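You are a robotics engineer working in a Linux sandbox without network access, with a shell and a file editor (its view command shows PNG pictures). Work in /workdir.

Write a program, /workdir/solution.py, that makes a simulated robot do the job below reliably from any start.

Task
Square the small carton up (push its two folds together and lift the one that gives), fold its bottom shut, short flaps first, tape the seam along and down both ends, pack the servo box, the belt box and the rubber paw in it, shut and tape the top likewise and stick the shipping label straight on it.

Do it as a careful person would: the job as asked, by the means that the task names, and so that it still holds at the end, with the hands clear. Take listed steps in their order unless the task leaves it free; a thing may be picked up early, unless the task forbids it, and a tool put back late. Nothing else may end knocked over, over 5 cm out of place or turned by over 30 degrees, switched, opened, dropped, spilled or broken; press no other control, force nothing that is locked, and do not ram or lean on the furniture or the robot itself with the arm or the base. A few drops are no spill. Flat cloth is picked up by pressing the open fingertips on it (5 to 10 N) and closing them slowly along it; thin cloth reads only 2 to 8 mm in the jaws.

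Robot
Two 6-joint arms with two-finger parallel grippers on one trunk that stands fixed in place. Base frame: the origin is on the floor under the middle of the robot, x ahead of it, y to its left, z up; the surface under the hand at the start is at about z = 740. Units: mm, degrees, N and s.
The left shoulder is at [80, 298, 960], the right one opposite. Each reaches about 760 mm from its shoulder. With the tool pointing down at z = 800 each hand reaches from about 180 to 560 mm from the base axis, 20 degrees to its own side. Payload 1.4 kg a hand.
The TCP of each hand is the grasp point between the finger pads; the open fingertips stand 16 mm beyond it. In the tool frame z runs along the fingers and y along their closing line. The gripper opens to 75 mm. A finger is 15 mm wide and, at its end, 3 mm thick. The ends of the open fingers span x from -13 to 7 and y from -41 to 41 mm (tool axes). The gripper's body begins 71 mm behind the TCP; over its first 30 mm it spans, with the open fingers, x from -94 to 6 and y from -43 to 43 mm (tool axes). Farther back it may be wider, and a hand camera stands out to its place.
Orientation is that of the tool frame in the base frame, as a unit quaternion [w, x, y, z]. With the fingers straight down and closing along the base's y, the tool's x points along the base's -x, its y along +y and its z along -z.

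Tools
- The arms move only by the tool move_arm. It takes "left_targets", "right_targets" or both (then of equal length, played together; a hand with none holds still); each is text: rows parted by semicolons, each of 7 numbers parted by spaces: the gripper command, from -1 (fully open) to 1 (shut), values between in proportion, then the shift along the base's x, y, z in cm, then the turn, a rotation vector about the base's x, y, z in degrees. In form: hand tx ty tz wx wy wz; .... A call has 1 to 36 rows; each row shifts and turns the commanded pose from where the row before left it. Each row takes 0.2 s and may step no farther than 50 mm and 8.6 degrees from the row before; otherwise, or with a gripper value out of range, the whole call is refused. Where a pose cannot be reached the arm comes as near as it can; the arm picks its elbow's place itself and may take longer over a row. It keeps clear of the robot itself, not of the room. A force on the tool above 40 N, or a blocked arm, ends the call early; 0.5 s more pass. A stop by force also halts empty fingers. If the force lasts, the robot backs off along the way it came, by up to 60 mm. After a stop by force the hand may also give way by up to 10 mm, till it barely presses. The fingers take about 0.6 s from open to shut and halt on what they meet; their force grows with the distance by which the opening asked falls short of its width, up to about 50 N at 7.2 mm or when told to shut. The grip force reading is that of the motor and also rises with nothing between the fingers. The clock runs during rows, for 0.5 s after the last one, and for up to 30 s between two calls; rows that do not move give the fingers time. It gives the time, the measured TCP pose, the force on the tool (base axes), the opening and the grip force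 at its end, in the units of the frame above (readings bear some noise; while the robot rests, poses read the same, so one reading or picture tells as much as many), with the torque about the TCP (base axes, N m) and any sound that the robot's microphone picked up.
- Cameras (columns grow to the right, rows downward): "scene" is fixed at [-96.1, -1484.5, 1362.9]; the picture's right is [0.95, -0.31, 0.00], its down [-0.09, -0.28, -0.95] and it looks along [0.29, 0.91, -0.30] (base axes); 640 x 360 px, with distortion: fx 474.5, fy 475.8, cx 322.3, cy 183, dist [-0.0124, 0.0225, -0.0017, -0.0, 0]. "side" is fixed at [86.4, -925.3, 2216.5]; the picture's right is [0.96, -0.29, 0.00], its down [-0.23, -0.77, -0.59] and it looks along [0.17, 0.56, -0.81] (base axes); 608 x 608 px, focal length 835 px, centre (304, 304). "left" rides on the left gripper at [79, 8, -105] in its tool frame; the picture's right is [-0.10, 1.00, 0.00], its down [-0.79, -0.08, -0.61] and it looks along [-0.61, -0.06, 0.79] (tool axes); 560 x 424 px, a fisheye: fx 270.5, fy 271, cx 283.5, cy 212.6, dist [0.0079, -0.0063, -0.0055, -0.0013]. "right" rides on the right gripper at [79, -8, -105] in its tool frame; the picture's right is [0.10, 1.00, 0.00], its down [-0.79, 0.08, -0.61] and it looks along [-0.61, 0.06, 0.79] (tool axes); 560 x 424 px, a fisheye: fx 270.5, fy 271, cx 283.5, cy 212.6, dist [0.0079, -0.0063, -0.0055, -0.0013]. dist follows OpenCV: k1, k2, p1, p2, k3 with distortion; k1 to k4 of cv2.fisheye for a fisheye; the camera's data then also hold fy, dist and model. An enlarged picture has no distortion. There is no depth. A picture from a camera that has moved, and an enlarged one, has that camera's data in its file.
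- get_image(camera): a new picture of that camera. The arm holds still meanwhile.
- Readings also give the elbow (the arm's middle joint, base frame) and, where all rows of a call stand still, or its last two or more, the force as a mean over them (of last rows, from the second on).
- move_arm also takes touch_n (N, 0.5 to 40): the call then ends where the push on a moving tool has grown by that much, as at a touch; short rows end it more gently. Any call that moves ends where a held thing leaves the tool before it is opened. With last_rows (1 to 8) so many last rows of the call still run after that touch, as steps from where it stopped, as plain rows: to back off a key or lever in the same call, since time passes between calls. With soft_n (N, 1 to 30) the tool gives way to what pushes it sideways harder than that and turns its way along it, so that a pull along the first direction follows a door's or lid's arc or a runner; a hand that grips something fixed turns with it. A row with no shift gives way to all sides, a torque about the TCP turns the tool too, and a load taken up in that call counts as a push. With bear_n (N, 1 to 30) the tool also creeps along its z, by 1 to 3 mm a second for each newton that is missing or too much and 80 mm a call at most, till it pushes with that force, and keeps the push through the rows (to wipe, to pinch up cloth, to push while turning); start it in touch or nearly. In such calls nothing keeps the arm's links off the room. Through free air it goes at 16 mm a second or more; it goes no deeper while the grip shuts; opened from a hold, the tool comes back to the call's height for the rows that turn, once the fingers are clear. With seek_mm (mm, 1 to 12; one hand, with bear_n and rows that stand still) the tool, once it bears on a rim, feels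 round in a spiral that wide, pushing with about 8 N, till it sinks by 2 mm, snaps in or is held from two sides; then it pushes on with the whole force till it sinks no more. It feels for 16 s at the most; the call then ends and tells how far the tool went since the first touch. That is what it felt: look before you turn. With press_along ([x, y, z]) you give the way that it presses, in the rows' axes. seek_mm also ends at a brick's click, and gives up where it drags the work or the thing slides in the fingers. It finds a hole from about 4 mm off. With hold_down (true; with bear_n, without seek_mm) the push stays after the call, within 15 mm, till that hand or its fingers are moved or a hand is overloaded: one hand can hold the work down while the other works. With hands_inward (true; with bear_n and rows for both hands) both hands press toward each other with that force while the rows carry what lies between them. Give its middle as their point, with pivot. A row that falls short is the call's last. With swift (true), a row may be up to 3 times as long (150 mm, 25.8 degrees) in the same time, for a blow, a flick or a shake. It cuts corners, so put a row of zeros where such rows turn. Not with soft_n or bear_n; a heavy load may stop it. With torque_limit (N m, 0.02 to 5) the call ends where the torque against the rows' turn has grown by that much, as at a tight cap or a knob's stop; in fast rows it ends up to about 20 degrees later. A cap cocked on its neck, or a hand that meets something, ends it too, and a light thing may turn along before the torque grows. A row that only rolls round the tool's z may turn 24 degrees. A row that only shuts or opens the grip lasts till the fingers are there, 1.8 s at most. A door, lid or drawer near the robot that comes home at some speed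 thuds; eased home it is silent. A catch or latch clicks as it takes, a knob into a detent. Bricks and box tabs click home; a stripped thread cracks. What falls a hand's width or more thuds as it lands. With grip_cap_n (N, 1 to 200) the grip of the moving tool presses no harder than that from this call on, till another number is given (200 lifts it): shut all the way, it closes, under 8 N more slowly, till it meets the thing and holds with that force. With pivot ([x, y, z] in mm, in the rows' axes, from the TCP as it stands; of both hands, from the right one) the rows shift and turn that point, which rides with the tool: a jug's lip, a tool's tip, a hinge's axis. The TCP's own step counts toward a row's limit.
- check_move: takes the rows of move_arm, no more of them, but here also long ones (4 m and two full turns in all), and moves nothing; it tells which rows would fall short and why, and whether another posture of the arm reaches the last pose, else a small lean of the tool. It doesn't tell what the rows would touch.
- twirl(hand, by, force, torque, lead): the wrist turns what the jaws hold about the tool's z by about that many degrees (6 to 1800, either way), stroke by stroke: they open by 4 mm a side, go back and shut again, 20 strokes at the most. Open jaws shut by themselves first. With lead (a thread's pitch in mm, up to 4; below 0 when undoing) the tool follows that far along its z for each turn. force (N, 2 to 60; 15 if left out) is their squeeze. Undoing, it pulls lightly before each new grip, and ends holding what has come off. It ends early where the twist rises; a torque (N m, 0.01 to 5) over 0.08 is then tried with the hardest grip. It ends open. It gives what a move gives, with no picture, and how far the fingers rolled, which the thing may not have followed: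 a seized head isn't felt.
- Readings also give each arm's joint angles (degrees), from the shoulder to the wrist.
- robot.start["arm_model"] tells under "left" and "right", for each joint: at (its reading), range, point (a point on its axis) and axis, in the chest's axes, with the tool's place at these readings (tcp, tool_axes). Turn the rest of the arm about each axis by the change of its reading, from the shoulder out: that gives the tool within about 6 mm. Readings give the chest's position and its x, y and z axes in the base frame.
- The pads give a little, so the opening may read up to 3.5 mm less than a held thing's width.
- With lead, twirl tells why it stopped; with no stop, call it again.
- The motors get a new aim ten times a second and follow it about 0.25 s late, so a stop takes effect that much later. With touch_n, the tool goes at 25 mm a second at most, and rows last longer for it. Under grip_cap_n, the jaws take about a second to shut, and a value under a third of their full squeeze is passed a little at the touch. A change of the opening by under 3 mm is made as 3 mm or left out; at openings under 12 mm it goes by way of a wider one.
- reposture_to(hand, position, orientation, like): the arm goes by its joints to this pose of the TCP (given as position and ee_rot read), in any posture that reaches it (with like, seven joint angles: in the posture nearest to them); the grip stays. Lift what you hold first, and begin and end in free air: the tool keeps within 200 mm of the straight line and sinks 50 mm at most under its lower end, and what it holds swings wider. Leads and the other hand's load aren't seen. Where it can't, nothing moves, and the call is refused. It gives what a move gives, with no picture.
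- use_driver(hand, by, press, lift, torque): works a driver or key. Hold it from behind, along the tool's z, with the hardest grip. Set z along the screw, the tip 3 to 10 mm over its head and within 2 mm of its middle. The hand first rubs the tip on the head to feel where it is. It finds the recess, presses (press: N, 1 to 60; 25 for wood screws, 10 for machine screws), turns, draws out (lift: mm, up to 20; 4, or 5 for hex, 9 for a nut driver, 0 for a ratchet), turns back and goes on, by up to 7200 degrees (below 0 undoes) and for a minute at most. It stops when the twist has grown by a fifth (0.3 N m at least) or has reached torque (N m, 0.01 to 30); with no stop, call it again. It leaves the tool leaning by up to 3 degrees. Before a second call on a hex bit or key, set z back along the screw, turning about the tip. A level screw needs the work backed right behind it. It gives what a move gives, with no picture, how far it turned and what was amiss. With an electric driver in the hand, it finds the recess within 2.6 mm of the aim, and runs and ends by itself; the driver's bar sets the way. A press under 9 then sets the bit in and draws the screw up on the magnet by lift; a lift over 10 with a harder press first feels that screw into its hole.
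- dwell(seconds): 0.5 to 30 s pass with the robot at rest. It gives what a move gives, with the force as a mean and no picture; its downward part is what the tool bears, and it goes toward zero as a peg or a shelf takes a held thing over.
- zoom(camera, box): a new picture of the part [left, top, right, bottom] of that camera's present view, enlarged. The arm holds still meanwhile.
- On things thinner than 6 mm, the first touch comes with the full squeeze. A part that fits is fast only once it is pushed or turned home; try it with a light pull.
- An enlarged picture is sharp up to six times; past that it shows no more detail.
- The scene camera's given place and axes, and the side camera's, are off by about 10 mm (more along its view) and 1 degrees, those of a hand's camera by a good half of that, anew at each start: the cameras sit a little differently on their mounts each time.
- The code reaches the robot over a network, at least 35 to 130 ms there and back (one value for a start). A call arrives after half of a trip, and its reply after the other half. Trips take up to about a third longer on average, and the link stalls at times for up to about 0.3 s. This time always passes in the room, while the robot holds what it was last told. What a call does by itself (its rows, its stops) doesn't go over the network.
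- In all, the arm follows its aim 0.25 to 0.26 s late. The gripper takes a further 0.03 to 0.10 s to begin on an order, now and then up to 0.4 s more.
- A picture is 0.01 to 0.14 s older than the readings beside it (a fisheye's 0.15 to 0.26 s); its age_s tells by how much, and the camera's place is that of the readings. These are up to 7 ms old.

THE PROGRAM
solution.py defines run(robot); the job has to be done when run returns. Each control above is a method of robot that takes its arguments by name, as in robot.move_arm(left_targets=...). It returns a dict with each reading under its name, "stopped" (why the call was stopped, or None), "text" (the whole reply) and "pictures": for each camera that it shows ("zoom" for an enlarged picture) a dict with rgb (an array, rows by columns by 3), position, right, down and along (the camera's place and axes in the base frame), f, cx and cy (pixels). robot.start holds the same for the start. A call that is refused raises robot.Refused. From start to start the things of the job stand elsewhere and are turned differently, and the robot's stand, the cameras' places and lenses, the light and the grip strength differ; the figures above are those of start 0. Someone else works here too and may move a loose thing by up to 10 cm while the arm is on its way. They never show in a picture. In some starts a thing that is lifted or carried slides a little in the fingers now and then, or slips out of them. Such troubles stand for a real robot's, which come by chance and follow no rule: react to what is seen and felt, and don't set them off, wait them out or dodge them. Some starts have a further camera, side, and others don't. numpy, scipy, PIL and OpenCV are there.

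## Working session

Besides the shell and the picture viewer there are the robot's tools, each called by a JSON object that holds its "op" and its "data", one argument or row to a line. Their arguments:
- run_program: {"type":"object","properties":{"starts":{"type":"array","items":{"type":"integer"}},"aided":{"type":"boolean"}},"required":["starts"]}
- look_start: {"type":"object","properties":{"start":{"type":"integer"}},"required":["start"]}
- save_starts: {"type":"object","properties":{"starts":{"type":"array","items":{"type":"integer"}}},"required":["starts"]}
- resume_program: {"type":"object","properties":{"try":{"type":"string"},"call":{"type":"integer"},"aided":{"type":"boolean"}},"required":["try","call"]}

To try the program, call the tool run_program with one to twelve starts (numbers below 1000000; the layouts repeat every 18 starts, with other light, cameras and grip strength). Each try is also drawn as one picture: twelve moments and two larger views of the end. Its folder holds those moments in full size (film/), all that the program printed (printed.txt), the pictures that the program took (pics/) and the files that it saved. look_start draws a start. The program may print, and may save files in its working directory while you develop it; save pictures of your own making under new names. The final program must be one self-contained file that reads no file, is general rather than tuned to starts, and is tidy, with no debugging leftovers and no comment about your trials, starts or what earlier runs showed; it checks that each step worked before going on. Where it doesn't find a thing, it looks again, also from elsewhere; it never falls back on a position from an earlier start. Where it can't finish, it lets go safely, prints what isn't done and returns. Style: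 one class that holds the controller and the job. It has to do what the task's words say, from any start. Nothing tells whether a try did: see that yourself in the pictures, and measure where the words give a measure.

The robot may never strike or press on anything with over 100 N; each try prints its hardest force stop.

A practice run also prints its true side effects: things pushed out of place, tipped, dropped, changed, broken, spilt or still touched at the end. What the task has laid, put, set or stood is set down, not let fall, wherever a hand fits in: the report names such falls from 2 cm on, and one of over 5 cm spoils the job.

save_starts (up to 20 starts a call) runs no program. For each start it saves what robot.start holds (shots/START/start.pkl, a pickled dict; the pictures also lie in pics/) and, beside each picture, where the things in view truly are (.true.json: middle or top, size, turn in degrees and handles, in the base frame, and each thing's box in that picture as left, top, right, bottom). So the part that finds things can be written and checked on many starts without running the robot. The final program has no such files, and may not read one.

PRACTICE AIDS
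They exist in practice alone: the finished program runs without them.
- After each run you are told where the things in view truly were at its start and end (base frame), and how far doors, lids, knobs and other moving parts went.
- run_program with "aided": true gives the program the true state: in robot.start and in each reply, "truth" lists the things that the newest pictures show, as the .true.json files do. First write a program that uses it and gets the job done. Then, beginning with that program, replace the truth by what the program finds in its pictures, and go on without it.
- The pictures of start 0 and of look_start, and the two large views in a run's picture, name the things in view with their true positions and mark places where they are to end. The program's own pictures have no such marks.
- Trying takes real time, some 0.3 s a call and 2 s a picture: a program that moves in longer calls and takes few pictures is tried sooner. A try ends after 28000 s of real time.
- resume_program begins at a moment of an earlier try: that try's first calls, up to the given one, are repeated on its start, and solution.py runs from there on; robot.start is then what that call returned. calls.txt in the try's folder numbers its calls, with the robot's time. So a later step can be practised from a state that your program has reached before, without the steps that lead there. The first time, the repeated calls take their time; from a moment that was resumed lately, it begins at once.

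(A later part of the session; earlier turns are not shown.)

{"op": "run_program", "data": {
  "starts": [154,155,156,157,158,159,160,161,162,163,164,165]
}}

```text
start 154: the program ran to its end; ended at 1727 s after 808 calls; force stops 0; side effects: none; picture: runs/104_start154/film.png
truly, at the start (base frame, mm): small carton middle [418.0, -88.0, 742.0], turned -108.0 degrees; servo box middle [379.0, 203.0, 764.0], turned -173.0 degrees; small carton inside top [378.0, -74.0, 818.0], turned -108.0 degrees; belt box middle [332.0, 118.0, 761.0], turned -178.0 degrees; rubber paw middle [275.0, 194.0, 764.0], turned 4.0 degrees; shipping label middle [532.0, 200.0, 815.0], turned -113.0 degrees; order board middle [329.0, 162.0, 744.0], turned -176.0 degrees; small carton left bottom flap middle [351.0, -28.0, 748.0], turned to 0.0 degrees (shut 90.0, open 0.0); small carton front bottom flap middle [337.0, -60.0, 742.0], turned to 0.0 degrees (shut 90.0, open 0.0); label feeder middle [556.0, 189.0, 777.0], turned -113.0 degrees; small carton back bottom flap middle [289.0, -203.0, 751.0], turned to 0.0 degrees (shut 90.0, open 0.0); small carton left wall middle [430.0, -55.0, 748.0], turned to 2.0 degrees (shut 90.0, open 0.0); small carton right bottom flap middle [282.0, -237.0, 744.0], turned to -0.0 degrees (shut 90.0, open 0.0); small carton back wall middle [371.0, -230.0, 751.0], turned to 178.0 degrees (shut 90.0, open 0.0); small carton right wall middle [360.0, -263.0, 744.0], turned to 2.0 degrees (shut 90.0, open 0.0); small carton left top flap middle [508.0, -81.0, 748.0], turned to 0.0 degrees (shut 90.0, open 0.0)
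truly, at the end (base frame, mm): small carton middle [482.0, -38.0, 790.0], turned -47.0 degrees; servo box middle [415.0, -111.0, 759.0], turned -46.0 degrees; small carton inside top [425.0, -90.0, 748.0], turned -47.0 degrees; belt box middle [461.0, -73.0, 759.0], turned -50.0 degrees; rubber paw middle [415.0, -109.0, 792.0], turned -133.0 degrees; shipping label middle [408.0, -112.0, 840.0], turned -136.0 degrees; small carton front top flap middle [454.0, -64.0, 838.0], turned to 90.4 degrees (shut 90.0, open 0.0); small carton left top flap middle [378.0, -37.0, 828.0], turned to 98.8 degrees (shut 90.0, open 0.0); small carton back top flap middle [402.0, -121.0, 838.0], turned to 90.3 degrees (shut 90.0, open 0.0); small carton left wall middle [351.0, -11.0, 790.0], turned to 87.4 degrees (shut 90.0, open 0.0); small carton right top flap middle [477.0, -148.0, 829.0], turned to 97.6 degrees (shut 90.0, open 0.0); small carton back wall middle [374.0, -147.0, 790.0], turned to 92.6 degrees (shut 90.0, open 0.0); small carton left bottom flap middle [378.0, -38.0, 749.0], turned to 94.6 degrees (shut 90.0, open 0.0); red tape gun middle [435.0, -456.0, 769.0], turned 14.0 degrees; small carton front bottom flap middle [454.0, -64.0, 742.0], turned to 90.0 degrees (shut 90.0, open 0.0); small carton right wall middle [504.0, -174.0, 790.0], turned to 87.4 degrees (shut 90.0, open 0.0)
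truly, parts that move: small carton left bottom flap turns from 90 (shut) to 0 (open) degrees: 0 at the start, 0 to 169.7 on the way, 94.6 at the end; small carton front bottom flap turns from 90 (shut) to 0 (open) degrees: 0 at the start, -20.6 to 90.6 on the way, 90 at the end; small carton back bottom flap turns from 90 (shut) to 0 (open) degrees: 0 at the start, -13.3 to 90.5 on the way, 90 at the end; small carton left wall turns from 90 (shut) to 0 (open) degrees: 2 at the start, 2 to 135.1 on the way, 87.4 at the end; small carton right bottom flap turns from 90 (shut) to 0 (open) degrees: -0 at the start, -2.2 to 170.4 on the way, 89.7 at the end; small carton back wall turns from 90 (shut) to 0 (open) degrees: 178 at the start, 45 to 178 on the way, 92.6 at the end; small carton right wall turns from 90 (shut) to 0 (open) degrees: 2 at the start, 2 to 135.1 on the way, 87.4 at the end; small carton left top flap turns from 90 (shut) to 0 (open) degrees: 0 at the start, -1.5 to 169.6 on the way, 98.8 at the end
The carton is packed, taped and labelled.

start 155: the program ran to its end; ended at 1845 s after 893 calls; force stops 0; side effects: none; picture: runs/104_start155/film.png
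truly, at the start (base frame, mm): small carton middle [446.0, -114.0, 742.0], turned -115.0 degrees; servo box middle [414.0, 138.0, 764.0], turned 98.0 degrees; small carton inside top [408.0, -96.0, 818.0], turned -115.0 degrees; belt box middle [328.0, 183.0, 761.0], turned 93.0 degrees; rubber paw middle [403.0, 242.0, 764.0], turned -85.0 degrees; shipping label middle [560.0, 187.0, 815.0], turned -85.0 degrees; order board middle [372.0, 187.0, 744.0], turned 95.0 degrees; small carton back bottom flap middle [304.0, -213.0, 751.0], turned to 0.0 degrees (shut 90.0, open 0.0); small carton front bottom flap middle [368.0, -77.0, 742.0], turned to 0.0 degrees (shut 90.0, open 0.0); small carton left bottom flap middle [387.0, -47.0, 748.0], turned to 0.0 degrees (shut 90.0, open 0.0); small carton right bottom flap middle [292.0, -246.0, 744.0], turned to -0.0 degrees (shut 90.0, open 0.0); small carton back wall middle [382.0, -250.0, 751.0], turned to 178.0 degrees (shut 90.0, open 0.0); small carton left wall middle [461.0, -83.0, 748.0], turned to 2.0 degrees (shut 90.0, open 0.0); small carton right wall middle [367.0, -282.0, 744.0], turned to 2.0 degrees (shut 90.0, open 0.0); small carton back top flap middle [460.0, -287.0, 751.0], turned to 0.0 degrees (shut 90.0, open 0.0); small carton front top flap middle [524.0, -151.0, 742.0], turned to 0.0 degrees (shut 90.0, open 0.0)
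truly, at the end (base frame, mm): small carton middle [492.0, -29.0, 790.0], turned -45.0 degrees; servo box middle [420.0, -102.0, 759.0], turned 139.0 degrees; small carton inside top [437.0, -83.0, 748.0], turned -45.0 degrees; belt box middle [466.0, -57.0, 760.0], turned -46.0 degrees; rubber paw middle [421.0, -100.0, 792.0], turned 17.0 degrees; shipping label middle [423.0, -104.0, 840.0], turned -134.0 degrees; small carton left top flap middle [388.0, -32.0, 828.0], turned to 98.9 degrees (shut 90.0, open 0.0); small carton front top flap middle [465.0, -56.0, 838.0], turned to 90.2 degrees (shut 90.0, open 0.0); small carton back top flap middle [415.0, -115.0, 838.0], turned to 90.2 degrees (shut 90.0, open 0.0); small carton right top flap middle [491.0, -139.0, 830.0], turned to 96.2 degrees (shut 90.0, open 0.0); small carton left wall middle [360.0, -7.0, 790.0], turned to 87.4 degrees (shut 90.0, open 0.0); small carton back wall middle [388.0, -142.0, 790.0], turned to 92.6 degrees (shut 90.0, open 0.0); red tape gun middle [450.0, -445.0, 769.0], turned 1.0 degrees; small carton left bottom flap middle [389.0, -32.0, 745.0], turned to 89.7 degrees (shut 90.0, open 0.0); small carton front bottom flap middle [465.0, -56.0, 742.0], turned to 90.0 degrees (shut 90.0, open 0.0); small carton right wall middle [519.0, -164.0, 790.0], turned to 87.4 degrees (shut 90.0, open 0.0)
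truly, parts that move: small carton back bottom flap turns from 90 (shut) to 0 (open) degrees: 0 at the start, -14.1 to 90.6 on the way, 90 at the end; small carton front bottom flap turns from 90 (shut) to 0 (open) degrees: 0 at the start, -20.9 to 90.6 on the way, 90 at the end; small carton left bottom flap turns from 90 (shut) to 0 (open) degrees: 0 at the start, 0 to 169.4 on the way, 89.7 at the end; small carton right bottom flap turns from 90 (shut) to 0 (open) degrees: -0 at the start, -2.3 to 171.1 on the way, 89.7 at the end; small carton back wall turns from 90 (shut) to 0 (open) degrees: 178 at the start, 45 to 178 on the way, 92.6 at the end; small carton left wall turns from 90 (shut) to 0 (open) degrees: 2 at the start, 2 to 135 on the way, 87.4 at the end; small carton right wall turns from 90 (shut) to 0 (open) degrees: 2 at the start, 2 to 135 on the way, 87.4 at the end; small carton back top flap turns from 90 (shut) to 0 (open) degrees: 0 at the start, -19.6 to 90.5 on the way, 90.2 at the end
Trouble: the tape gun has slid in the jaws.
Trouble: the rubber paw is not in the jaws.
The carton is packed, taped and labelled.

start 156: the program ran to its end; ended at 1378 s after 634 calls; force stops 0; side effects: none; picture: runs/104_start156/film.png
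truly, at the start (base frame, mm): servo box middle [426.0, 325.0, 764.0], turned -92.0 degrees; small carton inside top [462.0, -74.0, 818.0], turned -90.0 degrees; belt box middle [503.0, 267.0, 761.0], turned -97.0 degrees; rubber paw middle [419.0, 222.0, 764.0], turned 85.0 degrees; shipping label middle [645.0, 190.0, 815.0], turned -92.0 degrees; order board middle [459.0, 270.0, 744.0], turned -95.0 degrees; small carton left bottom flap middle [422.0, -39.0, 748.0], turned to 0.0 degrees (shut 90.0, open 0.0); small carton front bottom flap middle [418.0, -74.0, 742.0], turned to 0.0 degrees (shut 90.0, open 0.0); small carton back bottom flap middle [417.0, -224.0, 751.0], turned to 0.0 degrees (shut 90.0, open 0.0); small carton left wall middle [504.0, -39.0, 748.0], turned to 2.0 degrees (shut 90.0, open 0.0); small carton right bottom flap middle [421.0, -259.0, 744.0], turned to -0.0 degrees (shut 90.0, open 0.0); small carton back wall middle [504.0, -224.0, 751.0], turned to 178.0 degrees (shut 90.0, open 0.0); small carton left top flap middle [587.0, -39.0, 748.0], turned to 0.0 degrees (shut 90.0, open 0.0); label feeder middle [671.0, 189.0, 777.0], turned -92.0 degrees; small carton right wall middle [504.0, -259.0, 744.0], turned to 2.0 degrees (shut 90.0, open 0.0); small carton front top flap middle [590.0, -74.0, 742.0], turned to 0.0 degrees (shut 90.0, open 0.0)
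truly, at the end (base frame, mm): small carton middle [587.0, -23.0, 864.0], turned -2.0 degrees; servo box middle [425.0, 327.0, 764.0], turned -92.0 degrees; small carton inside top [590.0, 53.0, 906.0], turned -2.0 degrees; belt box middle [503.0, 268.0, 761.0], turned -97.0 degrees; rubber paw middle [419.0, 223.0, 764.0], turned 85.0 degrees; shipping label middle [645.0, 190.0, 815.0], turned -92.0 degrees; small carton left bottom flap middle [519.0, 54.0, 903.0], turned to 98.3 degrees (shut 90.0, open 0.0); small carton back bottom flap middle [598.0, 92.0, 912.0], turned to 89.6 degrees (shut 90.0, open 0.0); small carton front bottom flap middle [588.0, 15.0, 912.0], turned to 90.2 degrees (shut 90.0, open 0.0); small carton back wall middle [599.0, 130.0, 864.0], turned to 92.6 degrees (shut 90.0, open 0.0); small carton left wall middle [481.0, 57.0, 864.0], turned to 87.4 degrees (shut 90.0, open 0.0); small carton right bottom flap middle [667.0, 52.0, 904.0], turned to 96.0 degrees (shut 90.0, open 0.0); small carton left top flap middle [481.0, 57.0, 782.0], turned to -0.1 degrees (shut 90.0, open 0.0); small carton back top flap middle [599.0, 129.0, 778.0], turned to 1.1 degrees (shut 90.0, open 0.0); small carton right wall middle [705.0, 49.0, 864.0], turned to 87.4 degrees (shut 90.0, open 0.0); order board middle [459.0, 272.0, 744.0], turned -95.0 degrees
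truly, parts that move: small carton left bottom flap turns from 90 (shut) to 0 (open) degrees: 0 at the start, 0 to 169.6 on the way, 98.3 at the end; small carton front bottom flap turns from 90 (shut) to 0 (open) degrees: 0 at the start, -20.3 to 90.6 on the way, 90.2 at the end; small carton back bottom flap turns from 90 (shut) to 0 (open) degrees: 0 at the start, -13.1 to 90.5 on the way, 89.6 at the end; small carton left wall turns from 90 (shut) to 0 (open) degrees: 2 at the start, 2 to 135 on the way, 87.4 at the end; small carton right bottom flap turns from 90 (shut) to 0 (open) degrees: -0 at the start, -1.6 to 166.1 on the way, 96 at the end; small carton back wall turns from 90 (shut) to 0 (open) degrees: 178 at the start, 45 to 178 on the way, 92.6 at the end; small carton left top flap turns from 90 (shut) to 0 (open) degrees: 0 at the start, -1.4 to 0 on the way, -0.1 at the end; small carton right wall turns from 90 (shut) to 0 (open) degrees: 2 at the start, 2 to 135 on the way, 87.4 at the end
Trouble: 5 tries did not do it.
Trouble: 5 tries did not do it.
Not done: stand it on its bottom; turn it for packing; pack the servo box, the belt box and the rubber paw; turn the carton to shut its top; fold the short flaps of the top; fold the long flaps of the top; tape the top; stick the label on; put the tape gun back.

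start 157: the program ran to its end; ended at 1776 s after 803 calls; force stops 0; side effects: none; picture: runs/104_start157/film.png
truly, at the start (base frame, mm): small carton middle [450.0, -66.0, 742.0], turned -80.0 degrees; servo box middle [404.0, 185.0, 764.0], turned 78.0 degrees; small carton inside top [408.0, -73.0, 818.0], turned -80.0 degrees; belt box middle [338.0, 256.0, 761.0], turned 73.0 degrees; rubber paw middle [429.0, 286.0, 764.0], turned -105.0 degrees; shipping label middle [559.0, 215.0, 815.0], turned -64.0 degrees; order board middle [381.0, 245.0, 744.0], turned 75.0 degrees; small carton left bottom flap middle [363.0, -45.0, 748.0], turned to 0.0 degrees (shut 90.0, open 0.0); small carton front bottom flap middle [365.0, -81.0, 742.0], turned to 0.0 degrees (shut 90.0, open 0.0); small carton left wall middle [444.0, -31.0, 748.0], turned to 2.0 degrees (shut 90.0, open 0.0); small carton back bottom flap middle [391.0, -228.0, 751.0], turned to 0.0 degrees (shut 90.0, open 0.0); label feeder middle [582.0, 226.0, 777.0], turned -64.0 degrees; small carton left top flap middle [525.0, -17.0, 748.0], turned to 0.0 degrees (shut 90.0, open 0.0); small carton right bottom flap middle [401.0, -262.0, 744.0], turned to -0.0 degrees (shut 90.0, open 0.0); small carton back wall middle [476.0, -214.0, 751.0], turned to 178.0 degrees (shut 90.0, open 0.0); small carton front top flap middle [535.0, -51.0, 742.0], turned to 0.0 degrees (shut 90.0, open 0.0)
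truly, at the end (base frame, mm): servo box middle [421.0, -68.0, 759.0], turned 139.0 degrees; small carton inside top [437.0, -43.0, 748.0], turned -43.0 degrees; belt box middle [462.0, -21.0, 760.0], turned 136.0 degrees; rubber paw middle [420.0, -63.0, 792.0], turned -82.0 degrees; shipping label middle [415.0, -64.0, 840.0], turned -131.0 degrees; small carton back top flap middle [415.0, -76.0, 838.0], turned to 90.3 degrees (shut 90.0, open 0.0); small carton front top flap middle [463.0, -15.0, 838.0], turned to 90.5 degrees (shut 90.0, open 0.0); small carton left top flap middle [385.0, 6.0, 827.0], turned to 100.0 degrees (shut 90.0, open 0.0); small carton right top flap middle [492.0, -97.0, 829.0], turned to 97.6 degrees (shut 90.0, open 0.0); small carton left wall middle [357.0, 30.0, 790.0], turned to 87.4 degrees (shut 90.0, open 0.0); small carton back wall middle [389.0, -104.0, 790.0], turned to 92.6 degrees (shut 90.0, open 0.0); red tape gun middle [457.0, -444.0, 769.0], turned 15.0 degrees; small carton left bottom flap middle [386.0, 6.0, 745.0], turned to 89.7 degrees (shut 90.0, open 0.0); small carton right wall middle [521.0, -121.0, 790.0], turned to 87.4 degrees (shut 90.0, open 0.0); small carton back bottom flap middle [415.0, -76.0, 742.0], turned to 90.0 degrees (shut 90.0, open 0.0); small carton front bottom flap middle [463.0, -15.0, 742.0], turned to 90.0 degrees (shut 90.0, open 0.0)
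truly, parts that move: small carton left bottom flap turns from 90 (shut) to 0 (open) degrees: 0 at the start, 0 to 170.8 on the way, 89.7 at the end; small carton front bottom flap turns from 90 (shut) to 0 (open) degrees: 0 at the start, -19.9 to 90.6 on the way, 90 at the end; small carton left wall turns from 90 (shut) to 0 (open) degrees: 2 at the start, 2 to 135 on the way, 87.4 at the end; small carton back bottom flap turns from 90 (shut) to 0 (open) degrees: 0 at the start, -13.8 to 90.5 on the way, 90 at the end; small carton left top flap turns from 90 (shut) to 0 (open) degrees: 0 at the start, -1.3 to 168.3 on the way, 100 at the end; small carton right bottom flap turns from 90 (shut) to 0 (open) degrees: -0 at the start, -1.4 to 168.7 on the way, 89.7 at the end; small carton back wall turns from 90 (shut) to 0 (open) degrees: 178 at the start, 45 to 178 on the way, 92.6 at the end; small carton front top flap turns from 90 (shut) to 0 (open) degrees: 0 at the start, -15 to 90.6 on the way, 90.5 at the end
The carton is packed, taped and labelled.

start 158: the program ran to its end; ended at 1733 s after 820 calls; force stops 0; side effects: none; picture: runs/104_start158/film.png
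truly, at the start (base frame, mm): small carton middle [509.0, -70.0, 742.0], turned -68.0 degrees; servo box middle [378.0, 270.0, 764.0], turned -83.0 degrees; small carton inside top [470.0, -86.0, 818.0], turned -68.0 degrees; belt box middle [464.0, 225.0, 761.0], turned -88.0 degrees; rubber paw middle [388.0, 167.0, 764.0], turned 94.0 degrees; shipping label middle [567.0, 206.0, 815.0], turned -92.0 degrees; shop rag middle [133.0, 772.0, 961.0], its own corners [[243.0, 658.0, 961.0], [249.0, 876.0, 961.0], [29.0, 882.0, 961.0], [23.0, 664.0, 961.0]], 100% lying open; small carton left bottom flap middle [419.0, -68.0, 748.0], turned to 0.0 degrees (shut 90.0, open 0.0); small carton front bottom flap middle [429.0, -102.0, 742.0], turned to 0.0 degrees (shut 90.0, open 0.0); top tool chest drawer middle [-50.0, 617.0, 872.0], slid to 0.0 (shut 0.0, open 375.0); small carton left wall middle [495.0, -37.0, 748.0], turned to 2.0 degrees (shut 90.0, open 0.0); small carton back bottom flap middle [486.0, -241.0, 751.0], turned to 0.0 degrees (shut 90.0, open 0.0); second tool chest drawer middle [-50.0, 617.0, 779.0], slid to 0.0 (shut 0.0, open 375.0); white spirit bottle middle [-45.0, 770.0, 1081.0], turned 0.0 degrees; small carton right bottom flap middle [502.0, -272.0, 744.0], turned to -0.0 degrees (shut 90.0, open 0.0); small carton left top flap middle [571.0, -6.0, 748.0], turned to 0.0 degrees (shut 90.0, open 0.0)
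truly, at the end (base frame, mm): small carton middle [499.0, -13.0, 790.0], turned -46.0 degrees; servo box middle [426.0, -89.0, 759.0], turned 137.0 degrees; small carton inside top [444.0, -67.0, 748.0], turned -46.0 degrees; belt box middle [474.0, -47.0, 760.0], turned 129.0 degrees; rubber paw middle [437.0, -98.0, 792.0], turned -127.0 degrees; shipping label middle [425.0, -88.0, 840.0], turned -135.0 degrees; small carton left top flap middle [395.0, -15.0, 828.0], turned to 98.9 degrees (shut 90.0, open 0.0); small carton front top flap middle [471.0, -40.0, 838.0], turned to 90.4 degrees (shut 90.0, open 0.0); small carton back top flap middle [420.0, -98.0, 838.0], turned to 90.3 degrees (shut 90.0, open 0.0); small carton left wall middle [368.0, 11.0, 790.0], turned to 87.4 degrees (shut 90.0, open 0.0); small carton right top flap middle [496.0, -123.0, 828.0], turned to 98.7 degrees (shut 90.0, open 0.0); small carton back wall middle [393.0, -125.0, 790.0], turned to 92.6 degrees (shut 90.0, open 0.0); small carton left bottom flap middle [396.0, -15.0, 745.0], turned to 89.7 degrees (shut 90.0, open 0.0); red tape gun middle [523.0, -416.0, 769.0], turned -8.0 degrees; small carton front bottom flap middle [471.0, -40.0, 742.0], turned to 90.0 degrees (shut 90.0, open 0.0); small carton back bottom flap middle [420.0, -98.0, 742.0], turned to 90.0 degrees (shut 90.0, open 0.0)
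truly, parts that move: small carton left bottom flap turns from 90 (shut) to 0 (open) degrees: 0 at the start, 0 to 169.1 on the way, 89.7 at the end; small carton front bottom flap turns from 90 (shut) to 0 (open) degrees: 0 at the start, -20.3 to 90.6 on the way, 90 at the end; top tool chest drawer slides from 0 (shut) to 375 (open) mm: 0 at the start, 0 to 0 on the way, 0 at the end; small carton left wall turns from 90 (shut) to 0 (open) degrees: 2 at the start, 2 to 135 on the way, 87.4 at the end; small carton back bottom flap turns from 90 (shut) to 0 (open) degrees: 0 at the start, -13.6 to 90.6 on the way, 90 at the end; second tool chest drawer slides from 0 (shut) to 375 (open) mm: 0 at the start, 0 to 0 on the way, 0 at the end; small carton right bottom flap turns from 90 (shut) to 0 (open) degrees: -0 at the start, -2.5 to 170.8 on the way, 89.7 at the end; small carton left top flap turns from 90 (shut) to 0 (open) degrees: 0 at the start, -1.3 to 168.7 on the way, 98.9 at the end
Trouble: the rubber paw is not in the jaws.
The carton is packed, taped and labelled.

start 159: the program ran to its end; ended at 1702 s after 811 calls; force stops 0; side effects: none; picture: runs/104_start159/film.png
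truly, at the start (base frame, mm): small carton middle [447.0, -85.0, 742.0], turned -97.0 degrees; servo box middle [377.0, 294.0, 764.0], turned -86.0 degrees; small carton inside top [406.0, -80.0, 818.0], turned -97.0 degrees; belt box middle [460.0, 244.0, 761.0], turned -91.0 degrees; rubber paw middle [381.0, 190.0, 764.0], turned 91.0 degrees; shipping label middle [586.0, 211.0, 815.0], turned -72.0 degrees; order board middle [416.0, 243.0, 744.0], turned -89.0 degrees; small carton left bottom flap middle [370.0, -40.0, 748.0], turned to 0.0 degrees (shut 90.0, open 0.0); small carton front bottom flap middle [362.0, -75.0, 742.0], turned to 0.0 degrees (shut 90.0, open 0.0); small carton back bottom flap middle [343.0, -223.0, 751.0], turned to 0.0 degrees (shut 90.0, open 0.0); small carton left wall middle [452.0, -50.0, 748.0], turned to 2.0 degrees (shut 90.0, open 0.0); small carton right bottom flap middle [343.0, -259.0, 744.0], turned to -0.0 degrees (shut 90.0, open 0.0); small carton back wall middle [429.0, -234.0, 751.0], turned to 178.0 degrees (shut 90.0, open 0.0); label feeder middle [610.0, 219.0, 777.0], turned -72.0 degrees; small carton right wall middle [424.0, -269.0, 744.0], turned to 2.0 degrees (shut 90.0, open 0.0); small carton left top flap middle [534.0, -61.0, 748.0], turned to 0.0 degrees (shut 90.0, open 0.0)
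truly, at the end (base frame, mm): small carton middle [485.0, -14.0, 790.0], turned -46.0 degrees; servo box middle [412.0, -88.0, 759.0], turned 135.0 degrees; small carton inside top [429.0, -67.0, 748.0], turned -46.0 degrees; belt box middle [455.0, -44.0, 760.0], turned -44.0 degrees; rubber paw middle [416.0, -81.0, 792.0], turned 175.0 degrees; shipping label middle [411.0, -86.0, 840.0], turned -136.0 degrees; small carton front top flap middle [457.0, -40.0, 838.0], turned to 90.2 degrees (shut 90.0, open 0.0); small carton left top flap middle [382.0, -14.0, 828.0], turned to 98.8 degrees (shut 90.0, open 0.0); small carton back top flap middle [406.0, -98.0, 838.0], turned to 90.2 degrees (shut 90.0, open 0.0); small carton right top flap middle [482.0, -124.0, 830.0], turned to 96.8 degrees (shut 90.0, open 0.0); small carton left wall middle [354.0, 12.0, 790.0], turned to 87.4 degrees (shut 90.0, open 0.0); small carton back wall middle [378.0, -125.0, 790.0], turned to 92.6 degrees (shut 90.0, open 0.0); red tape gun middle [462.0, -450.0, 769.0], turned 14.0 degrees; small carton left bottom flap middle [382.0, -15.0, 745.0], turned to 89.7 degrees (shut 90.0, open 0.0); small carton front bottom flap middle [457.0, -40.0, 742.0], turned to 90.0 degrees (shut 90.0, open 0.0); small carton right wall middle [509.0, -150.0, 790.0], turned to 87.4 degrees (shut 90.0, open 0.0)
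truly, parts that move: small carton left bottom flap turns from 90 (shut) to 0 (open) degrees: 0 at the start, 0 to 169 on the way, 89.7 at the end; small carton front bottom flap turns from 90 (shut) to 0 (open) degrees: 0 at the start, -19.5 to 90.5 on the way, 90 at the end; small carton back bottom flap turns from 90 (shut) to 0 (open) degrees: 0 at the start, -13.2 to 90.5 on the way, 90 at the end; small carton left wall turns from 90 (shut) to 0 (open) degrees: 2 at the start, 2 to 135 on the way, 87.4 at the end; small carton right bottom flap turns from 90 (shut) to 0 (open) degrees: -0 at the start, -3.6 to 171.6 on the way, 89.7 at the end; small carton back wall turns from 90 (shut) to 0 (open) degrees: 178 at the start, 45 to 178 on the way, 92.6 at the end; small carton right wall turns from 90 (shut) to 0 (open) degrees: 2 at the start, 2 to 135 on the way, 87.4 at the end; small carton left top flap turns from 90 (shut) to 0 (open) degrees: 0 at the start, -1.5 to 168.9 on the way, 98.8 at the end
The carton is packed, taped and labelled.

start 160: the program ran to its end; ended at 1902 s after 856 calls; force stops 0; side effects: none; picture: runs/104_start160/film.png
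truly, at the start (base frame, mm): small carton middle [433.0, 27.0, 742.0], turned -89.0 degrees; servo box middle [294.0, 316.0, 764.0], turned 7.0 degrees; small carton inside top [391.0, 25.0, 818.0], turned -89.0 degrees; belt box middle [340.0, 402.0, 761.0], turned 2.0 degrees; rubber paw middle [397.0, 326.0, 764.0], turned -176.0 degrees; shipping label middle [507.0, 308.0, 815.0], turned -87.0 degrees; order board middle [343.0, 358.0, 744.0], turned 4.0 degrees; small carton left bottom flap middle [350.0, 60.0, 748.0], turned to 0.0 degrees (shut 90.0, open 0.0); small carton front bottom flap middle [347.0, 24.0, 742.0], turned to 0.0 degrees (shut 90.0, open 0.0); small carton back bottom flap middle [350.0, -125.0, 751.0], turned to 0.0 degrees (shut 90.0, open 0.0); small carton left wall middle [432.0, 62.0, 748.0], turned to 2.0 degrees (shut 90.0, open 0.0); small carton right bottom flap middle [355.0, -160.0, 744.0], turned to -0.0 degrees (shut 90.0, open 0.0); small carton back wall middle [437.0, -123.0, 751.0], turned to 178.0 degrees (shut 90.0, open 0.0); label feeder middle [533.0, 310.0, 777.0], turned -87.0 degrees; small carton right wall middle [438.0, -159.0, 744.0], turned to 2.0 degrees (shut 90.0, open 0.0); small carton left top flap middle [514.0, 64.0, 748.0], turned to 0.0 degrees (shut 90.0, open 0.0)
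truly, at the end (base frame, mm): small carton middle [475.0, -25.0, 790.0], turned -45.0 degrees; servo box middle [405.0, -96.0, 759.0], turned 137.0 degrees; small carton inside top [421.0, -80.0, 748.0], turned -45.0 degrees; belt box middle [449.0, -52.0, 760.0], turned 135.0 degrees; rubber paw middle [410.0, -94.0, 792.0], turned -154.0 degrees; shipping label middle [408.0, -107.0, 840.0], turned -135.0 degrees; small carton left top flap middle [372.0, -28.0, 829.0], turned to 97.8 degrees (shut 90.0, open 0.0); small carton front top flap middle [448.0, -52.0, 838.0], turned to 90.4 degrees (shut 90.0, open 0.0); small carton back top flap middle [398.0, -111.0, 838.0], turned to 90.3 degrees (shut 90.0, open 0.0); small carton left wall middle [344.0, -3.0, 790.0], turned to 87.4 degrees (shut 90.0, open 0.0); small carton right top flap middle [474.0, -135.0, 829.0], turned to 98.4 degrees (shut 90.0, open 0.0); small carton back wall middle [371.0, -138.0, 790.0], turned to 92.6 degrees (shut 90.0, open 0.0); small carton left bottom flap middle [372.0, -29.0, 745.0], turned to 89.7 degrees (shut 90.0, open 0.0); red tape gun middle [413.0, -388.0, 769.0], turned 3.0 degrees; small carton front bottom flap middle [448.0, -52.0, 742.0], turned to 90.0 degrees (shut 90.0, open 0.0); small carton back bottom flap middle [398.0, -111.0, 742.0], turned to 90.0 degrees (shut 90.0, open 0.0)
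truly, parts that move: small carton left bottom flap turns from 90 (shut) to 0 (open) degrees: 0 at the start, 0 to 168.4 on the way, 89.7 at the end; small carton front bottom flap turns from 90 (shut) to 0 (open) degrees: 0 at the start, -21 to 90.5 on the way, 90 at the end; small carton back bottom flap turns from 90 (shut) to 0 (open) degrees: 0 at the start, -14.9 to 90.6 on the way, 90 at the end; small carton left wall turns from 90 (shut) to 0 (open) degrees: 2 at the start, 2 to 135 on the way, 87.4 at the end; small carton right bottom flap turns from 90 (shut) to 0 (open) degrees: -0 at the start, -2.8 to 170 on the way, 89.7 at the end; small carton back wall turns from 90 (shut) to 0 (open) degrees: 178 at the start, 45 to 178 on the way, 92.6 at the end; small carton right wall turns from 90 (shut) to 0 (open) degrees: 2 at the start, 2 to 135 on the way, 87.4 at the end; small carton left top flap turns from 90 (shut) to 0 (open) degrees: 0 at the start, 0 to 168.1 on the way, 97.8 at the end
Trouble: the rubber paw is not in the jaws.
The carton is packed, taped and labelled.

start 161: the program ran to its end; ended at 1777 s after 816 calls; force stops 0; side effects: none; picture: runs/104_start161/film.png
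truly, at the start (base frame, mm): small carton middle [496.0, 32.0, 742.0], turned -106.0 degrees; servo box middle [446.0, 312.0, 764.0], turned 87.0 degrees; small carton inside top [456.0, 43.0, 818.0], turned -106.0 degrees; belt box middle [369.0, 371.0, 761.0], turned 82.0 degrees; rubber paw middle [454.0, 415.0, 764.0], turned -96.0 degrees; shipping label middle [601.0, 333.0, 815.0], turned -114.0 degrees; order board middle [413.0, 367.0, 744.0], turned 84.0 degrees; small carton back bottom flap middle [372.0, -88.0, 751.0], turned to 0.0 degrees (shut 90.0, open 0.0); small carton front bottom flap middle [413.0, 56.0, 742.0], turned to 0.0 degrees (shut 90.0, open 0.0); small carton right bottom flap middle [366.0, -123.0, 744.0], turned to -0.0 degrees (shut 90.0, open 0.0); small carton left bottom flap middle [427.0, 88.0, 748.0], turned to 0.0 degrees (shut 90.0, open 0.0); small carton back wall middle [455.0, -112.0, 751.0], turned to 178.0 degrees (shut 90.0, open 0.0); small carton left wall middle [506.0, 65.0, 748.0], turned to 2.0 degrees (shut 90.0, open 0.0); label feeder middle [624.0, 323.0, 777.0], turned -114.0 degrees; small carton back top flap middle [538.0, -136.0, 751.0], turned to 0.0 degrees (shut 90.0, open 0.0); small carton front top flap middle [579.0, 8.0, 742.0], turned to 0.0 degrees (shut 90.0, open 0.0)
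truly, at the end (base frame, mm): small carton middle [489.0, -5.0, 790.0], turned -46.0 degrees; servo box middle [416.0, -84.0, 759.0], turned 137.0 degrees; small carton inside top [435.0, -59.0, 748.0], turned -46.0 degrees; belt box middle [462.0, -41.0, 760.0], turned 132.0 degrees; rubber paw middle [416.0, -81.0, 792.0], turned -81.0 degrees; shipping label middle [418.0, -79.0, 840.0], turned -135.0 degrees; small carton front top flap middle [462.0, -32.0, 838.0], turned to 90.5 degrees (shut 90.0, open 0.0); small carton left top flap middle [386.0, -7.0, 827.0], turned to 100.0 degrees (shut 90.0, open 0.0); small carton back top flap middle [412.0, -91.0, 838.0], turned to 90.3 degrees (shut 90.0, open 0.0); small carton right top flap middle [488.0, -116.0, 828.0], turned to 100.0 degrees (shut 90.0, open 0.0); small carton left wall middle [358.0, 18.0, 790.0], turned to 87.4 degrees (shut 90.0, open 0.0); small carton back wall middle [384.0, -118.0, 790.0], turned to 92.6 degrees (shut 90.0, open 0.0); red tape gun middle [488.0, -358.0, 769.0], turned 8.0 degrees; small carton left bottom flap middle [386.0, -8.0, 745.0], turned to 89.7 degrees (shut 90.0, open 0.0); small carton right wall middle [515.0, -141.0, 790.0], turned to 87.4 degrees (shut 90.0, open 0.0); small carton front bottom flap middle [462.0, -32.0, 742.0], turned to 90.0 degrees (shut 90.0, open 0.0)
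truly, parts that move: small carton back bottom flap turns from 90 (shut) to 0 (open) degrees: 0 at the start, -14.6 to 90.5 on the way, 90 at the end; small carton front bottom flap turns from 90 (shut) to 0 (open) degrees: 0 at the start, -20.6 to 90.6 on the way, 90 at the end; small carton right bottom flap turns from 90 (shut) to 0 (open) degrees: -0 at the start, -3.3 to 166.8 on the way, 89.7 at the end; small carton left bottom flap turns from 90 (shut) to 0 (open) degrees: 0 at the start, 0 to 169 on the way, 89.7 at the end; small carton back wall turns from 90 (shut) to 0 (open) degrees: 178 at the start, 45 to 178 on the way, 92.6 at the end; small carton left wall turns from 90 (shut) to 0 (open) degrees: 2 at the start, 2 to 135 on the way, 87.4 at the end; small carton back top flap turns from 90 (shut) to 0 (open) degrees: 0 at the start, -21.2 to 90.6 on the way, 90.3 at the end; small carton front top flap turns from 90 (shut) to 0 (open) degrees: 0 at the start, -17 to 90.6 on the way, 90.5 at the end
The carton is packed, taped and labelled.

start 162: the program ran to its end; ended at 1949 s after 933 calls; force stops 0; side effects: none; picture: runs/104_start162/film.png
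truly, at the start (base frame, mm): small carton middle [419.0, -71.0, 742.0], turned -84.0 degrees; servo box middle [389.0, 236.0, 764.0], turned 114.0 degrees; small carton inside top [377.0, -75.0, 818.0], turned -84.0 degrees; belt box middle [294.0, 255.0, 761.0], turned 109.0 degrees; rubber paw middle [350.0, 333.0, 764.0], turned -69.0 degrees; shipping label middle [541.0, 209.0, 815.0], turned -98.0 degrees; small carton left bottom flap middle [334.0, -45.0, 748.0], turned to 0.0 degrees (shut 90.0, open 0.0); small carton front bottom flap middle [333.0, -80.0, 742.0], turned to 0.0 degrees (shut 90.0, open 0.0); small carton left wall middle [416.0, -36.0, 748.0], turned to 2.0 degrees (shut 90.0, open 0.0); order board middle [335.0, 271.0, 744.0], turned 111.0 degrees; small carton back bottom flap middle [348.0, -229.0, 751.0], turned to 0.0 degrees (shut 90.0, open 0.0); small carton left top flap middle [498.0, -28.0, 748.0], turned to 0.0 degrees (shut 90.0, open 0.0); small carton right bottom flap middle [356.0, -264.0, 744.0], turned to -0.0 degrees (shut 90.0, open 0.0); small carton back wall middle [434.0, -221.0, 751.0], turned to 178.0 degrees (shut 90.0, open 0.0); small carton front top flap middle [505.0, -63.0, 742.0], turned to 0.0 degrees (shut 90.0, open 0.0); label feeder middle [567.0, 205.0, 777.0], turned -98.0 degrees
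truly, at the end (base frame, mm): small carton middle [479.0, -23.0, 790.0], turned -45.0 degrees; small carton inside top [424.0, -77.0, 748.0], turned -45.0 degrees; belt box middle [449.0, -55.0, 760.0], turned -45.0 degrees; rubber paw middle [414.0, -96.0, 792.0], turned -34.0 degrees; shipping label middle [409.0, -102.0, 840.0], turned -135.0 degrees; small carton left top flap middle [375.0, -26.0, 828.0], turned to 99.0 degrees (shut 90.0, open 0.0); small carton front top flap middle [452.0, -50.0, 838.0], turned to 90.5 degrees (shut 90.0, open 0.0); small carton back top flap middle [402.0, -109.0, 838.0], turned to 90.3 degrees (shut 90.0, open 0.0); small carton left wall middle [348.0, 0.0, 790.0], turned to 87.4 degrees (shut 90.0, open 0.0); small carton right top flap middle [478.0, -133.0, 830.0], turned to 96.7 degrees (shut 90.0, open 0.0); small carton back wall middle [375.0, -136.0, 790.0], turned to 92.6 degrees (shut 90.0, open 0.0); red tape gun middle [401.0, -505.0, 769.0], turned 9.0 degrees; small carton left bottom flap middle [376.0, -26.0, 745.0], turned to 89.7 degrees (shut 90.0, open 0.0); small carton front bottom flap middle [452.0, -50.0, 742.0], turned to 90.0 degrees (shut 90.0, open 0.0); small carton right wall middle [506.0, -159.0, 790.0], turned to 87.4 degrees (shut 90.0, open 0.0); small carton back bottom flap middle [402.0, -109.0, 742.0], turned to 90.0 degrees (shut 90.0, open 0.0)
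truly, parts that move: small carton left bottom flap turns from 90 (shut) to 0 (open) degrees: 0 at the start, 0 to 169.3 on the way, 89.7 at the end; small carton front bottom flap turns from 90 (shut) to 0 (open) degrees: 0 at the start, -20.6 to 90.5 on the way, 90 at the end; small carton left wall turns from 90 (shut) to 0 (open) degrees: 2 at the start, 2 to 135 on the way, 87.4 at the end; small carton back bottom flap turns from 90 (shut) to 0 (open) degrees: 0 at the start, -14.3 to 90.6 on the way, 90 at the end; small carton left top flap turns from 90 (shut) to 0 (open) degrees: 0 at the start, -2.1 to 169.8 on the way, 99 at the end; small carton right bottom flap turns from 90 (shut) to 0 (open) degrees: -0 at the start, -2.8 to 169.8 on the way, 89.7 at the end; small carton back wall turns from 90 (shut) to 0 (open) degrees: 178 at the start, 45 to 178 on the way, 92.6 at the end; small carton front top flap turns from 90 (shut) to 0 (open) degrees: 0 at the start, -14.8 to 90.5 on the way, 90.5 at the end
Trouble: 3 tries did not do it.
The carton is packed, taped and labelled.

start 163: the program ran to its end; ended at 1752 s after 830 calls; force stops 0; side effects: none; picture: runs/104_start163/film.png
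truly, at the start (base frame, mm): small carton middle [496.0, -90.0, 742.0], turned -97.0 degrees; servo box middle [398.0, 124.0, 764.0], turned 80.0 degrees; small carton inside top [454.0, -85.0, 818.0], turned -97.0 degrees; belt box middle [330.0, 193.0, 761.0], turned 75.0 degrees; rubber paw middle [419.0, 226.0, 764.0], turned -103.0 degrees; shipping label middle [556.0, 227.0, 815.0], turned -91.0 degrees; small carton front bottom flap middle [410.0, -80.0, 742.0], turned to 0.0 degrees (shut 90.0, open 0.0); small carton left bottom flap middle [418.0, -45.0, 748.0], turned to 0.0 degrees (shut 90.0, open 0.0); small carton back bottom flap middle [391.0, -228.0, 751.0], turned to 0.0 degrees (shut 90.0, open 0.0); small carton right bottom flap middle [391.0, -264.0, 744.0], turned to -0.0 degrees (shut 90.0, open 0.0); small carton left wall middle [500.0, -56.0, 748.0], turned to 2.0 degrees (shut 90.0, open 0.0); small carton back wall middle [477.0, -239.0, 751.0], turned to 178.0 degrees (shut 90.0, open 0.0); shop rag middle [83.0, 772.0, 961.0], its own corners [[194.0, 658.0, 961.0], [199.0, 876.0, 961.0], [-21.0, 882.0, 961.0], [-26.0, 664.0, 961.0]], 100% lying open; small carton right wall middle [472.0, -274.0, 744.0], turned to 2.0 degrees (shut 90.0, open 0.0); small carton left top flap middle [582.0, -66.0, 748.0], turned to 0.0 degrees (shut 90.0, open 0.0); small carton front top flap middle [581.0, -101.0, 742.0], turned to 0.0 degrees (shut 90.0, open 0.0)
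truly, at the end (base frame, mm): small carton middle [500.0, -47.0, 790.0], turned -46.0 degrees; servo box middle [428.0, -117.0, 759.0], turned 134.0 degrees; small carton inside top [445.0, -100.0, 748.0], turned -46.0 degrees; belt box middle [474.0, -78.0, 760.0], turned -47.0 degrees; rubber paw middle [435.0, -118.0, 792.0], turned 18.0 degrees; shipping label middle [429.0, -121.0, 840.0], turned -136.0 degrees; small carton back top flap middle [421.0, -131.0, 838.0], turned to 90.2 degrees (shut 90.0, open 0.0); small carton left top flap middle [397.0, -48.0, 828.0], turned to 98.8 degrees (shut 90.0, open 0.0); small carton front top flap middle [473.0, -73.0, 838.0], turned to 90.3 degrees (shut 90.0, open 0.0); small carton back wall middle [394.0, -158.0, 790.0], turned to 92.6 degrees (shut 90.0, open 0.0); small carton left wall middle [369.0, -22.0, 790.0], turned to 87.4 degrees (shut 90.0, open 0.0); small carton right top flap middle [497.0, -157.0, 830.0], turned to 96.3 degrees (shut 90.0, open 0.0); red tape gun middle [479.0, -438.0, 769.0], turned 5.0 degrees; small carton left bottom flap middle [397.0, -48.0, 745.0], turned to 89.7 degrees (shut 90.0, open 0.0); small carton back bottom flap middle [421.0, -131.0, 742.0], turned to 90.0 degrees (shut 90.0, open 0.0); small carton right wall middle [524.0, -183.0, 790.0], turned to 87.4 degrees (shut 90.0, open 0.0)
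truly, parts that move: small carton front bottom flap turns from 90 (shut) to 0 (open) degrees: 0 at the start, -20.3 to 90.6 on the way, 90 at the end; small carton left bottom flap turns from 90 (shut) to 0 (open) degrees: 0 at the start, 0 to 169.5 on the way, 89.7 at the end; small carton back bottom flap turns from 90 (shut) to 0 (open) degrees: 0 at the start, -13.8 to 90.5 on the way, 90 at the end; small carton right bottom flap turns from 90 (shut) to 0 (open) degrees: -0 at the start, -2.4 to 169.6 on the way, 89.7 at the end; small carton left wall turns from 90 (shut) to 0 (open) degrees: 2 at the start, 2 to 135 on the way, 87.4 at the end; small carton back wall turns from 90 (shut) to 0 (open) degrees: 178 at the start, 45 to 178 on the way, 92.6 at the end; small carton right wall turns from 90 (shut) to 0 (open) degrees: 2 at the start, 2 to 135 on the way, 87.4 at the end; small carton left top flap turns from 90 (shut) to 0 (open) degrees: 0 at the start, -2.8 to 168.8 on the way, 98.8 at the end
The carton is packed, taped and labelled.

start 164: the program ran to its end; ended at 1810 s after 834 calls; force stops 0; side effects: none; picture: runs/104_start164/film.png
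truly, at the start (base frame, mm): servo box middle [440.0, 171.0, 764.0], turned 150.0 degrees; small carton inside top [510.0, -51.0, 818.0], turned -179.0 degrees; belt box middle [352.0, 130.0, 761.0], turned 145.0 degrees; rubber paw middle [352.0, 226.0, 764.0], turned -33.0 degrees; shipping label middle [552.0, 205.0, 815.0], turned -90.0 degrees; order board middle [376.0, 167.0, 744.0], turned 147.0 degrees; small carton right wall middle [326.0, -98.0, 744.0], turned to 2.0 degrees (shut 90.0, open 0.0); small carton back wall middle [361.0, -97.0, 751.0], turned to 178.0 degrees (shut 90.0, open 0.0); small carton right bottom flap middle [324.0, -15.0, 744.0], turned to -0.0 degrees (shut 90.0, open 0.0); small carton right top flap middle [328.0, -180.0, 744.0], turned to -0.0 degrees (shut 90.0, open 0.0); small carton back bottom flap middle [359.0, -10.0, 751.0], turned to 0.0 degrees (shut 90.0, open 0.0); small carton back top flap middle [363.0, -183.0, 751.0], turned to 0.0 degrees (shut 90.0, open 0.0); label feeder middle [578.0, 205.0, 777.0], turned -90.0 degrees; small carton front bottom flap middle [509.0, -7.0, 742.0], turned to 0.0 degrees (shut 90.0, open 0.0); small carton front top flap middle [513.0, -179.0, 742.0], turned to 0.0 degrees (shut 90.0, open 0.0); small carton left bottom flap middle [544.0, -10.0, 748.0], turned to 0.0 degrees (shut 90.0, open 0.0)
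truly, at the end (base frame, mm): small carton middle [488.0, -70.0, 790.0], turned -46.0 degrees; servo box middle [417.0, -148.0, 759.0], turned -43.0 degrees; small carton inside top [432.0, -123.0, 748.0], turned -46.0 degrees; belt box middle [459.0, -102.0, 760.0], turned -46.0 degrees; rubber paw middle [418.0, -143.0, 792.0], turned 42.0 degrees; shipping label middle [416.0, -145.0, 840.0], turned -136.0 degrees; small carton front top flap middle [460.0, -96.0, 838.0], turned to 90.4 degrees (shut 90.0, open 0.0); small carton left top flap middle [384.0, -71.0, 828.0], turned to 99.0 degrees (shut 90.0, open 0.0); small carton back top flap middle [409.0, -154.0, 838.0], turned to 90.3 degrees (shut 90.0, open 0.0); small carton left wall middle [357.0, -45.0, 790.0], turned to 87.4 degrees (shut 90.0, open 0.0); small carton right top flap middle [485.0, -180.0, 829.0], turned to 98.4 degrees (shut 90.0, open 0.0); red tape gun middle [462.0, -457.0, 769.0], turned -1.0 degrees; small carton back wall middle [382.0, -181.0, 790.0], turned to 92.6 degrees (shut 90.0, open 0.0); small carton left bottom flap middle [385.0, -71.0, 745.0], turned to 89.7 degrees (shut 90.0, open 0.0); small carton front bottom flap middle [460.0, -96.0, 742.0], turned to 90.0 degrees (shut 90.0, open 0.0); small carton right wall middle [512.0, -206.0, 790.0], turned to 87.4 degrees (shut 90.0, open 0.0)
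truly, parts that move: small carton right wall turns from 90 (shut) to 0 (open) degrees: 2 at the start, 2 to 98.6 on the way, 87.4 at the end; small carton back wall turns from 90 (shut) to 0 (open) degrees: 178 at the start, 45 to 178 on the way, 92.6 at the end; small carton right bottom flap turns from 90 (shut) to 0 (open) degrees: -0 at the start, -3.3 to 170.7 on the way, 89.7 at the end; small carton right top flap turns from 90 (shut) to 0 (open) degrees: -0 at the start, -2.9 to 169.3 on the way, 98.4 at the end; small carton back bottom flap turns from 90 (shut) to 0 (open) degrees: 0 at the start, -15.5 to 90.6 on the way, 90 at the end; small carton back top flap turns from 90 (shut) to 0 (open) degrees: 0 at the start, -18 to 90.6 on the way, 90.3 at the end; small carton front bottom flap turns from 90 (shut) to 0 (open) degrees: 0 at the start, -19.8 to 90.5 on the way, 90 at the end; small carton front top flap turns from 90 (shut) to 0 (open) degrees: 0 at the start, -19.3 to 90.5 on the way, 90.4 at the end
The carton is packed, taped and labelled.

start 165: the program ran to its end; ended at 1794 s after 825 calls; force stops 0; side effects: none; picture: runs/104_start165/film.png
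truly, at the start (base frame, mm): small carton middle [519.0, -22.0, 742.0], turned -100.0 degrees; servo box middle [503.0, 239.0, 764.0], turned 174.0 degrees; small carton inside top [477.0, -15.0, 818.0], turned -100.0 degrees; belt box middle [438.0, 167.0, 761.0], turned 169.0 degrees; rubber paw middle [400.0, 254.0, 764.0], turned -9.0 degrees; shipping label middle [602.0, 255.0, 815.0], turned -90.0 degrees; order board middle [445.0, 210.0, 744.0], turned 171.0 degrees; small carton back bottom flap middle [407.0, -155.0, 751.0], turned to 0.0 degrees (shut 90.0, open 0.0); small carton front bottom flap middle [434.0, -7.0, 742.0], turned to 0.0 degrees (shut 90.0, open 0.0); small carton left bottom flap middle [444.0, 27.0, 748.0], turned to 0.0 degrees (shut 90.0, open 0.0); small carton right bottom flap middle [405.0, -190.0, 744.0], turned to -0.0 degrees (shut 90.0, open 0.0); small carton back wall middle [492.0, -170.0, 751.0], turned to 178.0 degrees (shut 90.0, open 0.0); small carton left wall middle [525.0, 12.0, 748.0], turned to 2.0 degrees (shut 90.0, open 0.0); small carton right wall middle [486.0, -205.0, 744.0], turned to 2.0 degrees (shut 90.0, open 0.0); label feeder middle [628.0, 255.0, 777.0], turned -90.0 degrees; small carton back top flap middle [577.0, -185.0, 751.0], turned to 0.0 degrees (shut 90.0, open 0.0)
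truly, at the end (base frame, mm): small carton middle [492.0, -13.0, 790.0], turned -47.0 degrees; servo box middle [421.0, -91.0, 759.0], turned -46.0 degrees; small carton inside top [436.0, -65.0, 748.0], turned -47.0 degrees; belt box middle [472.0, -38.0, 760.0], turned -46.0 degrees; shipping label middle [418.0, -85.0, 840.0], turned -136.0 degrees; small carton front top flap middle [464.0, -39.0, 838.0], turned to 90.3 degrees (shut 90.0, open 0.0); small carton left top flap middle [388.0, -13.0, 828.0], turned to 99.1 degrees (shut 90.0, open 0.0); small carton back top flap middle [412.0, -97.0, 838.0], turned to 90.3 degrees (shut 90.0, open 0.0); small carton right top flap middle [488.0, -123.0, 828.0], turned to 98.9 degrees (shut 90.0, open 0.0); small carton left wall middle [361.0, 13.0, 790.0], turned to 87.4 degrees (shut 90.0, open 0.0); small carton back wall middle [385.0, -123.0, 790.0], turned to 92.6 degrees (shut 90.0, open 0.0); small carton left bottom flap middle [389.0, -13.0, 745.0], turned to 89.7 degrees (shut 90.0, open 0.0); red tape gun middle [510.0, -444.0, 769.0], turned 5.0 degrees; small carton front bottom flap middle [464.0, -39.0, 742.0], turned to 90.0 degrees (shut 90.0, open 0.0); small carton right wall middle [515.0, -149.0, 790.0], turned to 87.4 degrees (shut 90.0, open 0.0); small carton back bottom flap middle [412.0, -97.0, 742.0], turned to 90.0 degrees (shut 90.0, open 0.0)
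truly, parts that move: small carton back bottom flap turns from 90 (shut) to 0 (open) degrees: 0 at the start, -13.2 to 90.4 on the way, 90 at the end; small carton front bottom flap turns from 90 (shut) to 0 (open) degrees: 0 at the start, -20.4 to 90.6 on the way, 90 at the end; small carton left bottom flap turns from 90 (shut) to 0 (open) degrees: 0 at the start, 0 to 168.4 on the way, 89.7 at the end; small carton right bottom flap turns from 90 (shut) to 0 (open) degrees: -0 at the start, -1.3 to 167.6 on the way, 89.7 at the end; small carton back wall turns from 90 (shut) to 0 (open) degrees: 178 at the start, 45 to 178 on the way, 92.6 at the end; small carton left wall turns from 90 (shut) to 0 (open) degrees: 2 at the start, 2 to 135 on the way, 87.4 at the end; small carton right wall turns from 90 (shut) to 0 (open) degrees: 2 at the start, 2 to 135 on the way, 87.4 at the end; small carton back top flap turns from 90 (shut) to 0 (open) degrees: 0 at the start, -19.3 to 90.6 on the way, 90.3 at the end
The carton is packed, taped and labelled.
```

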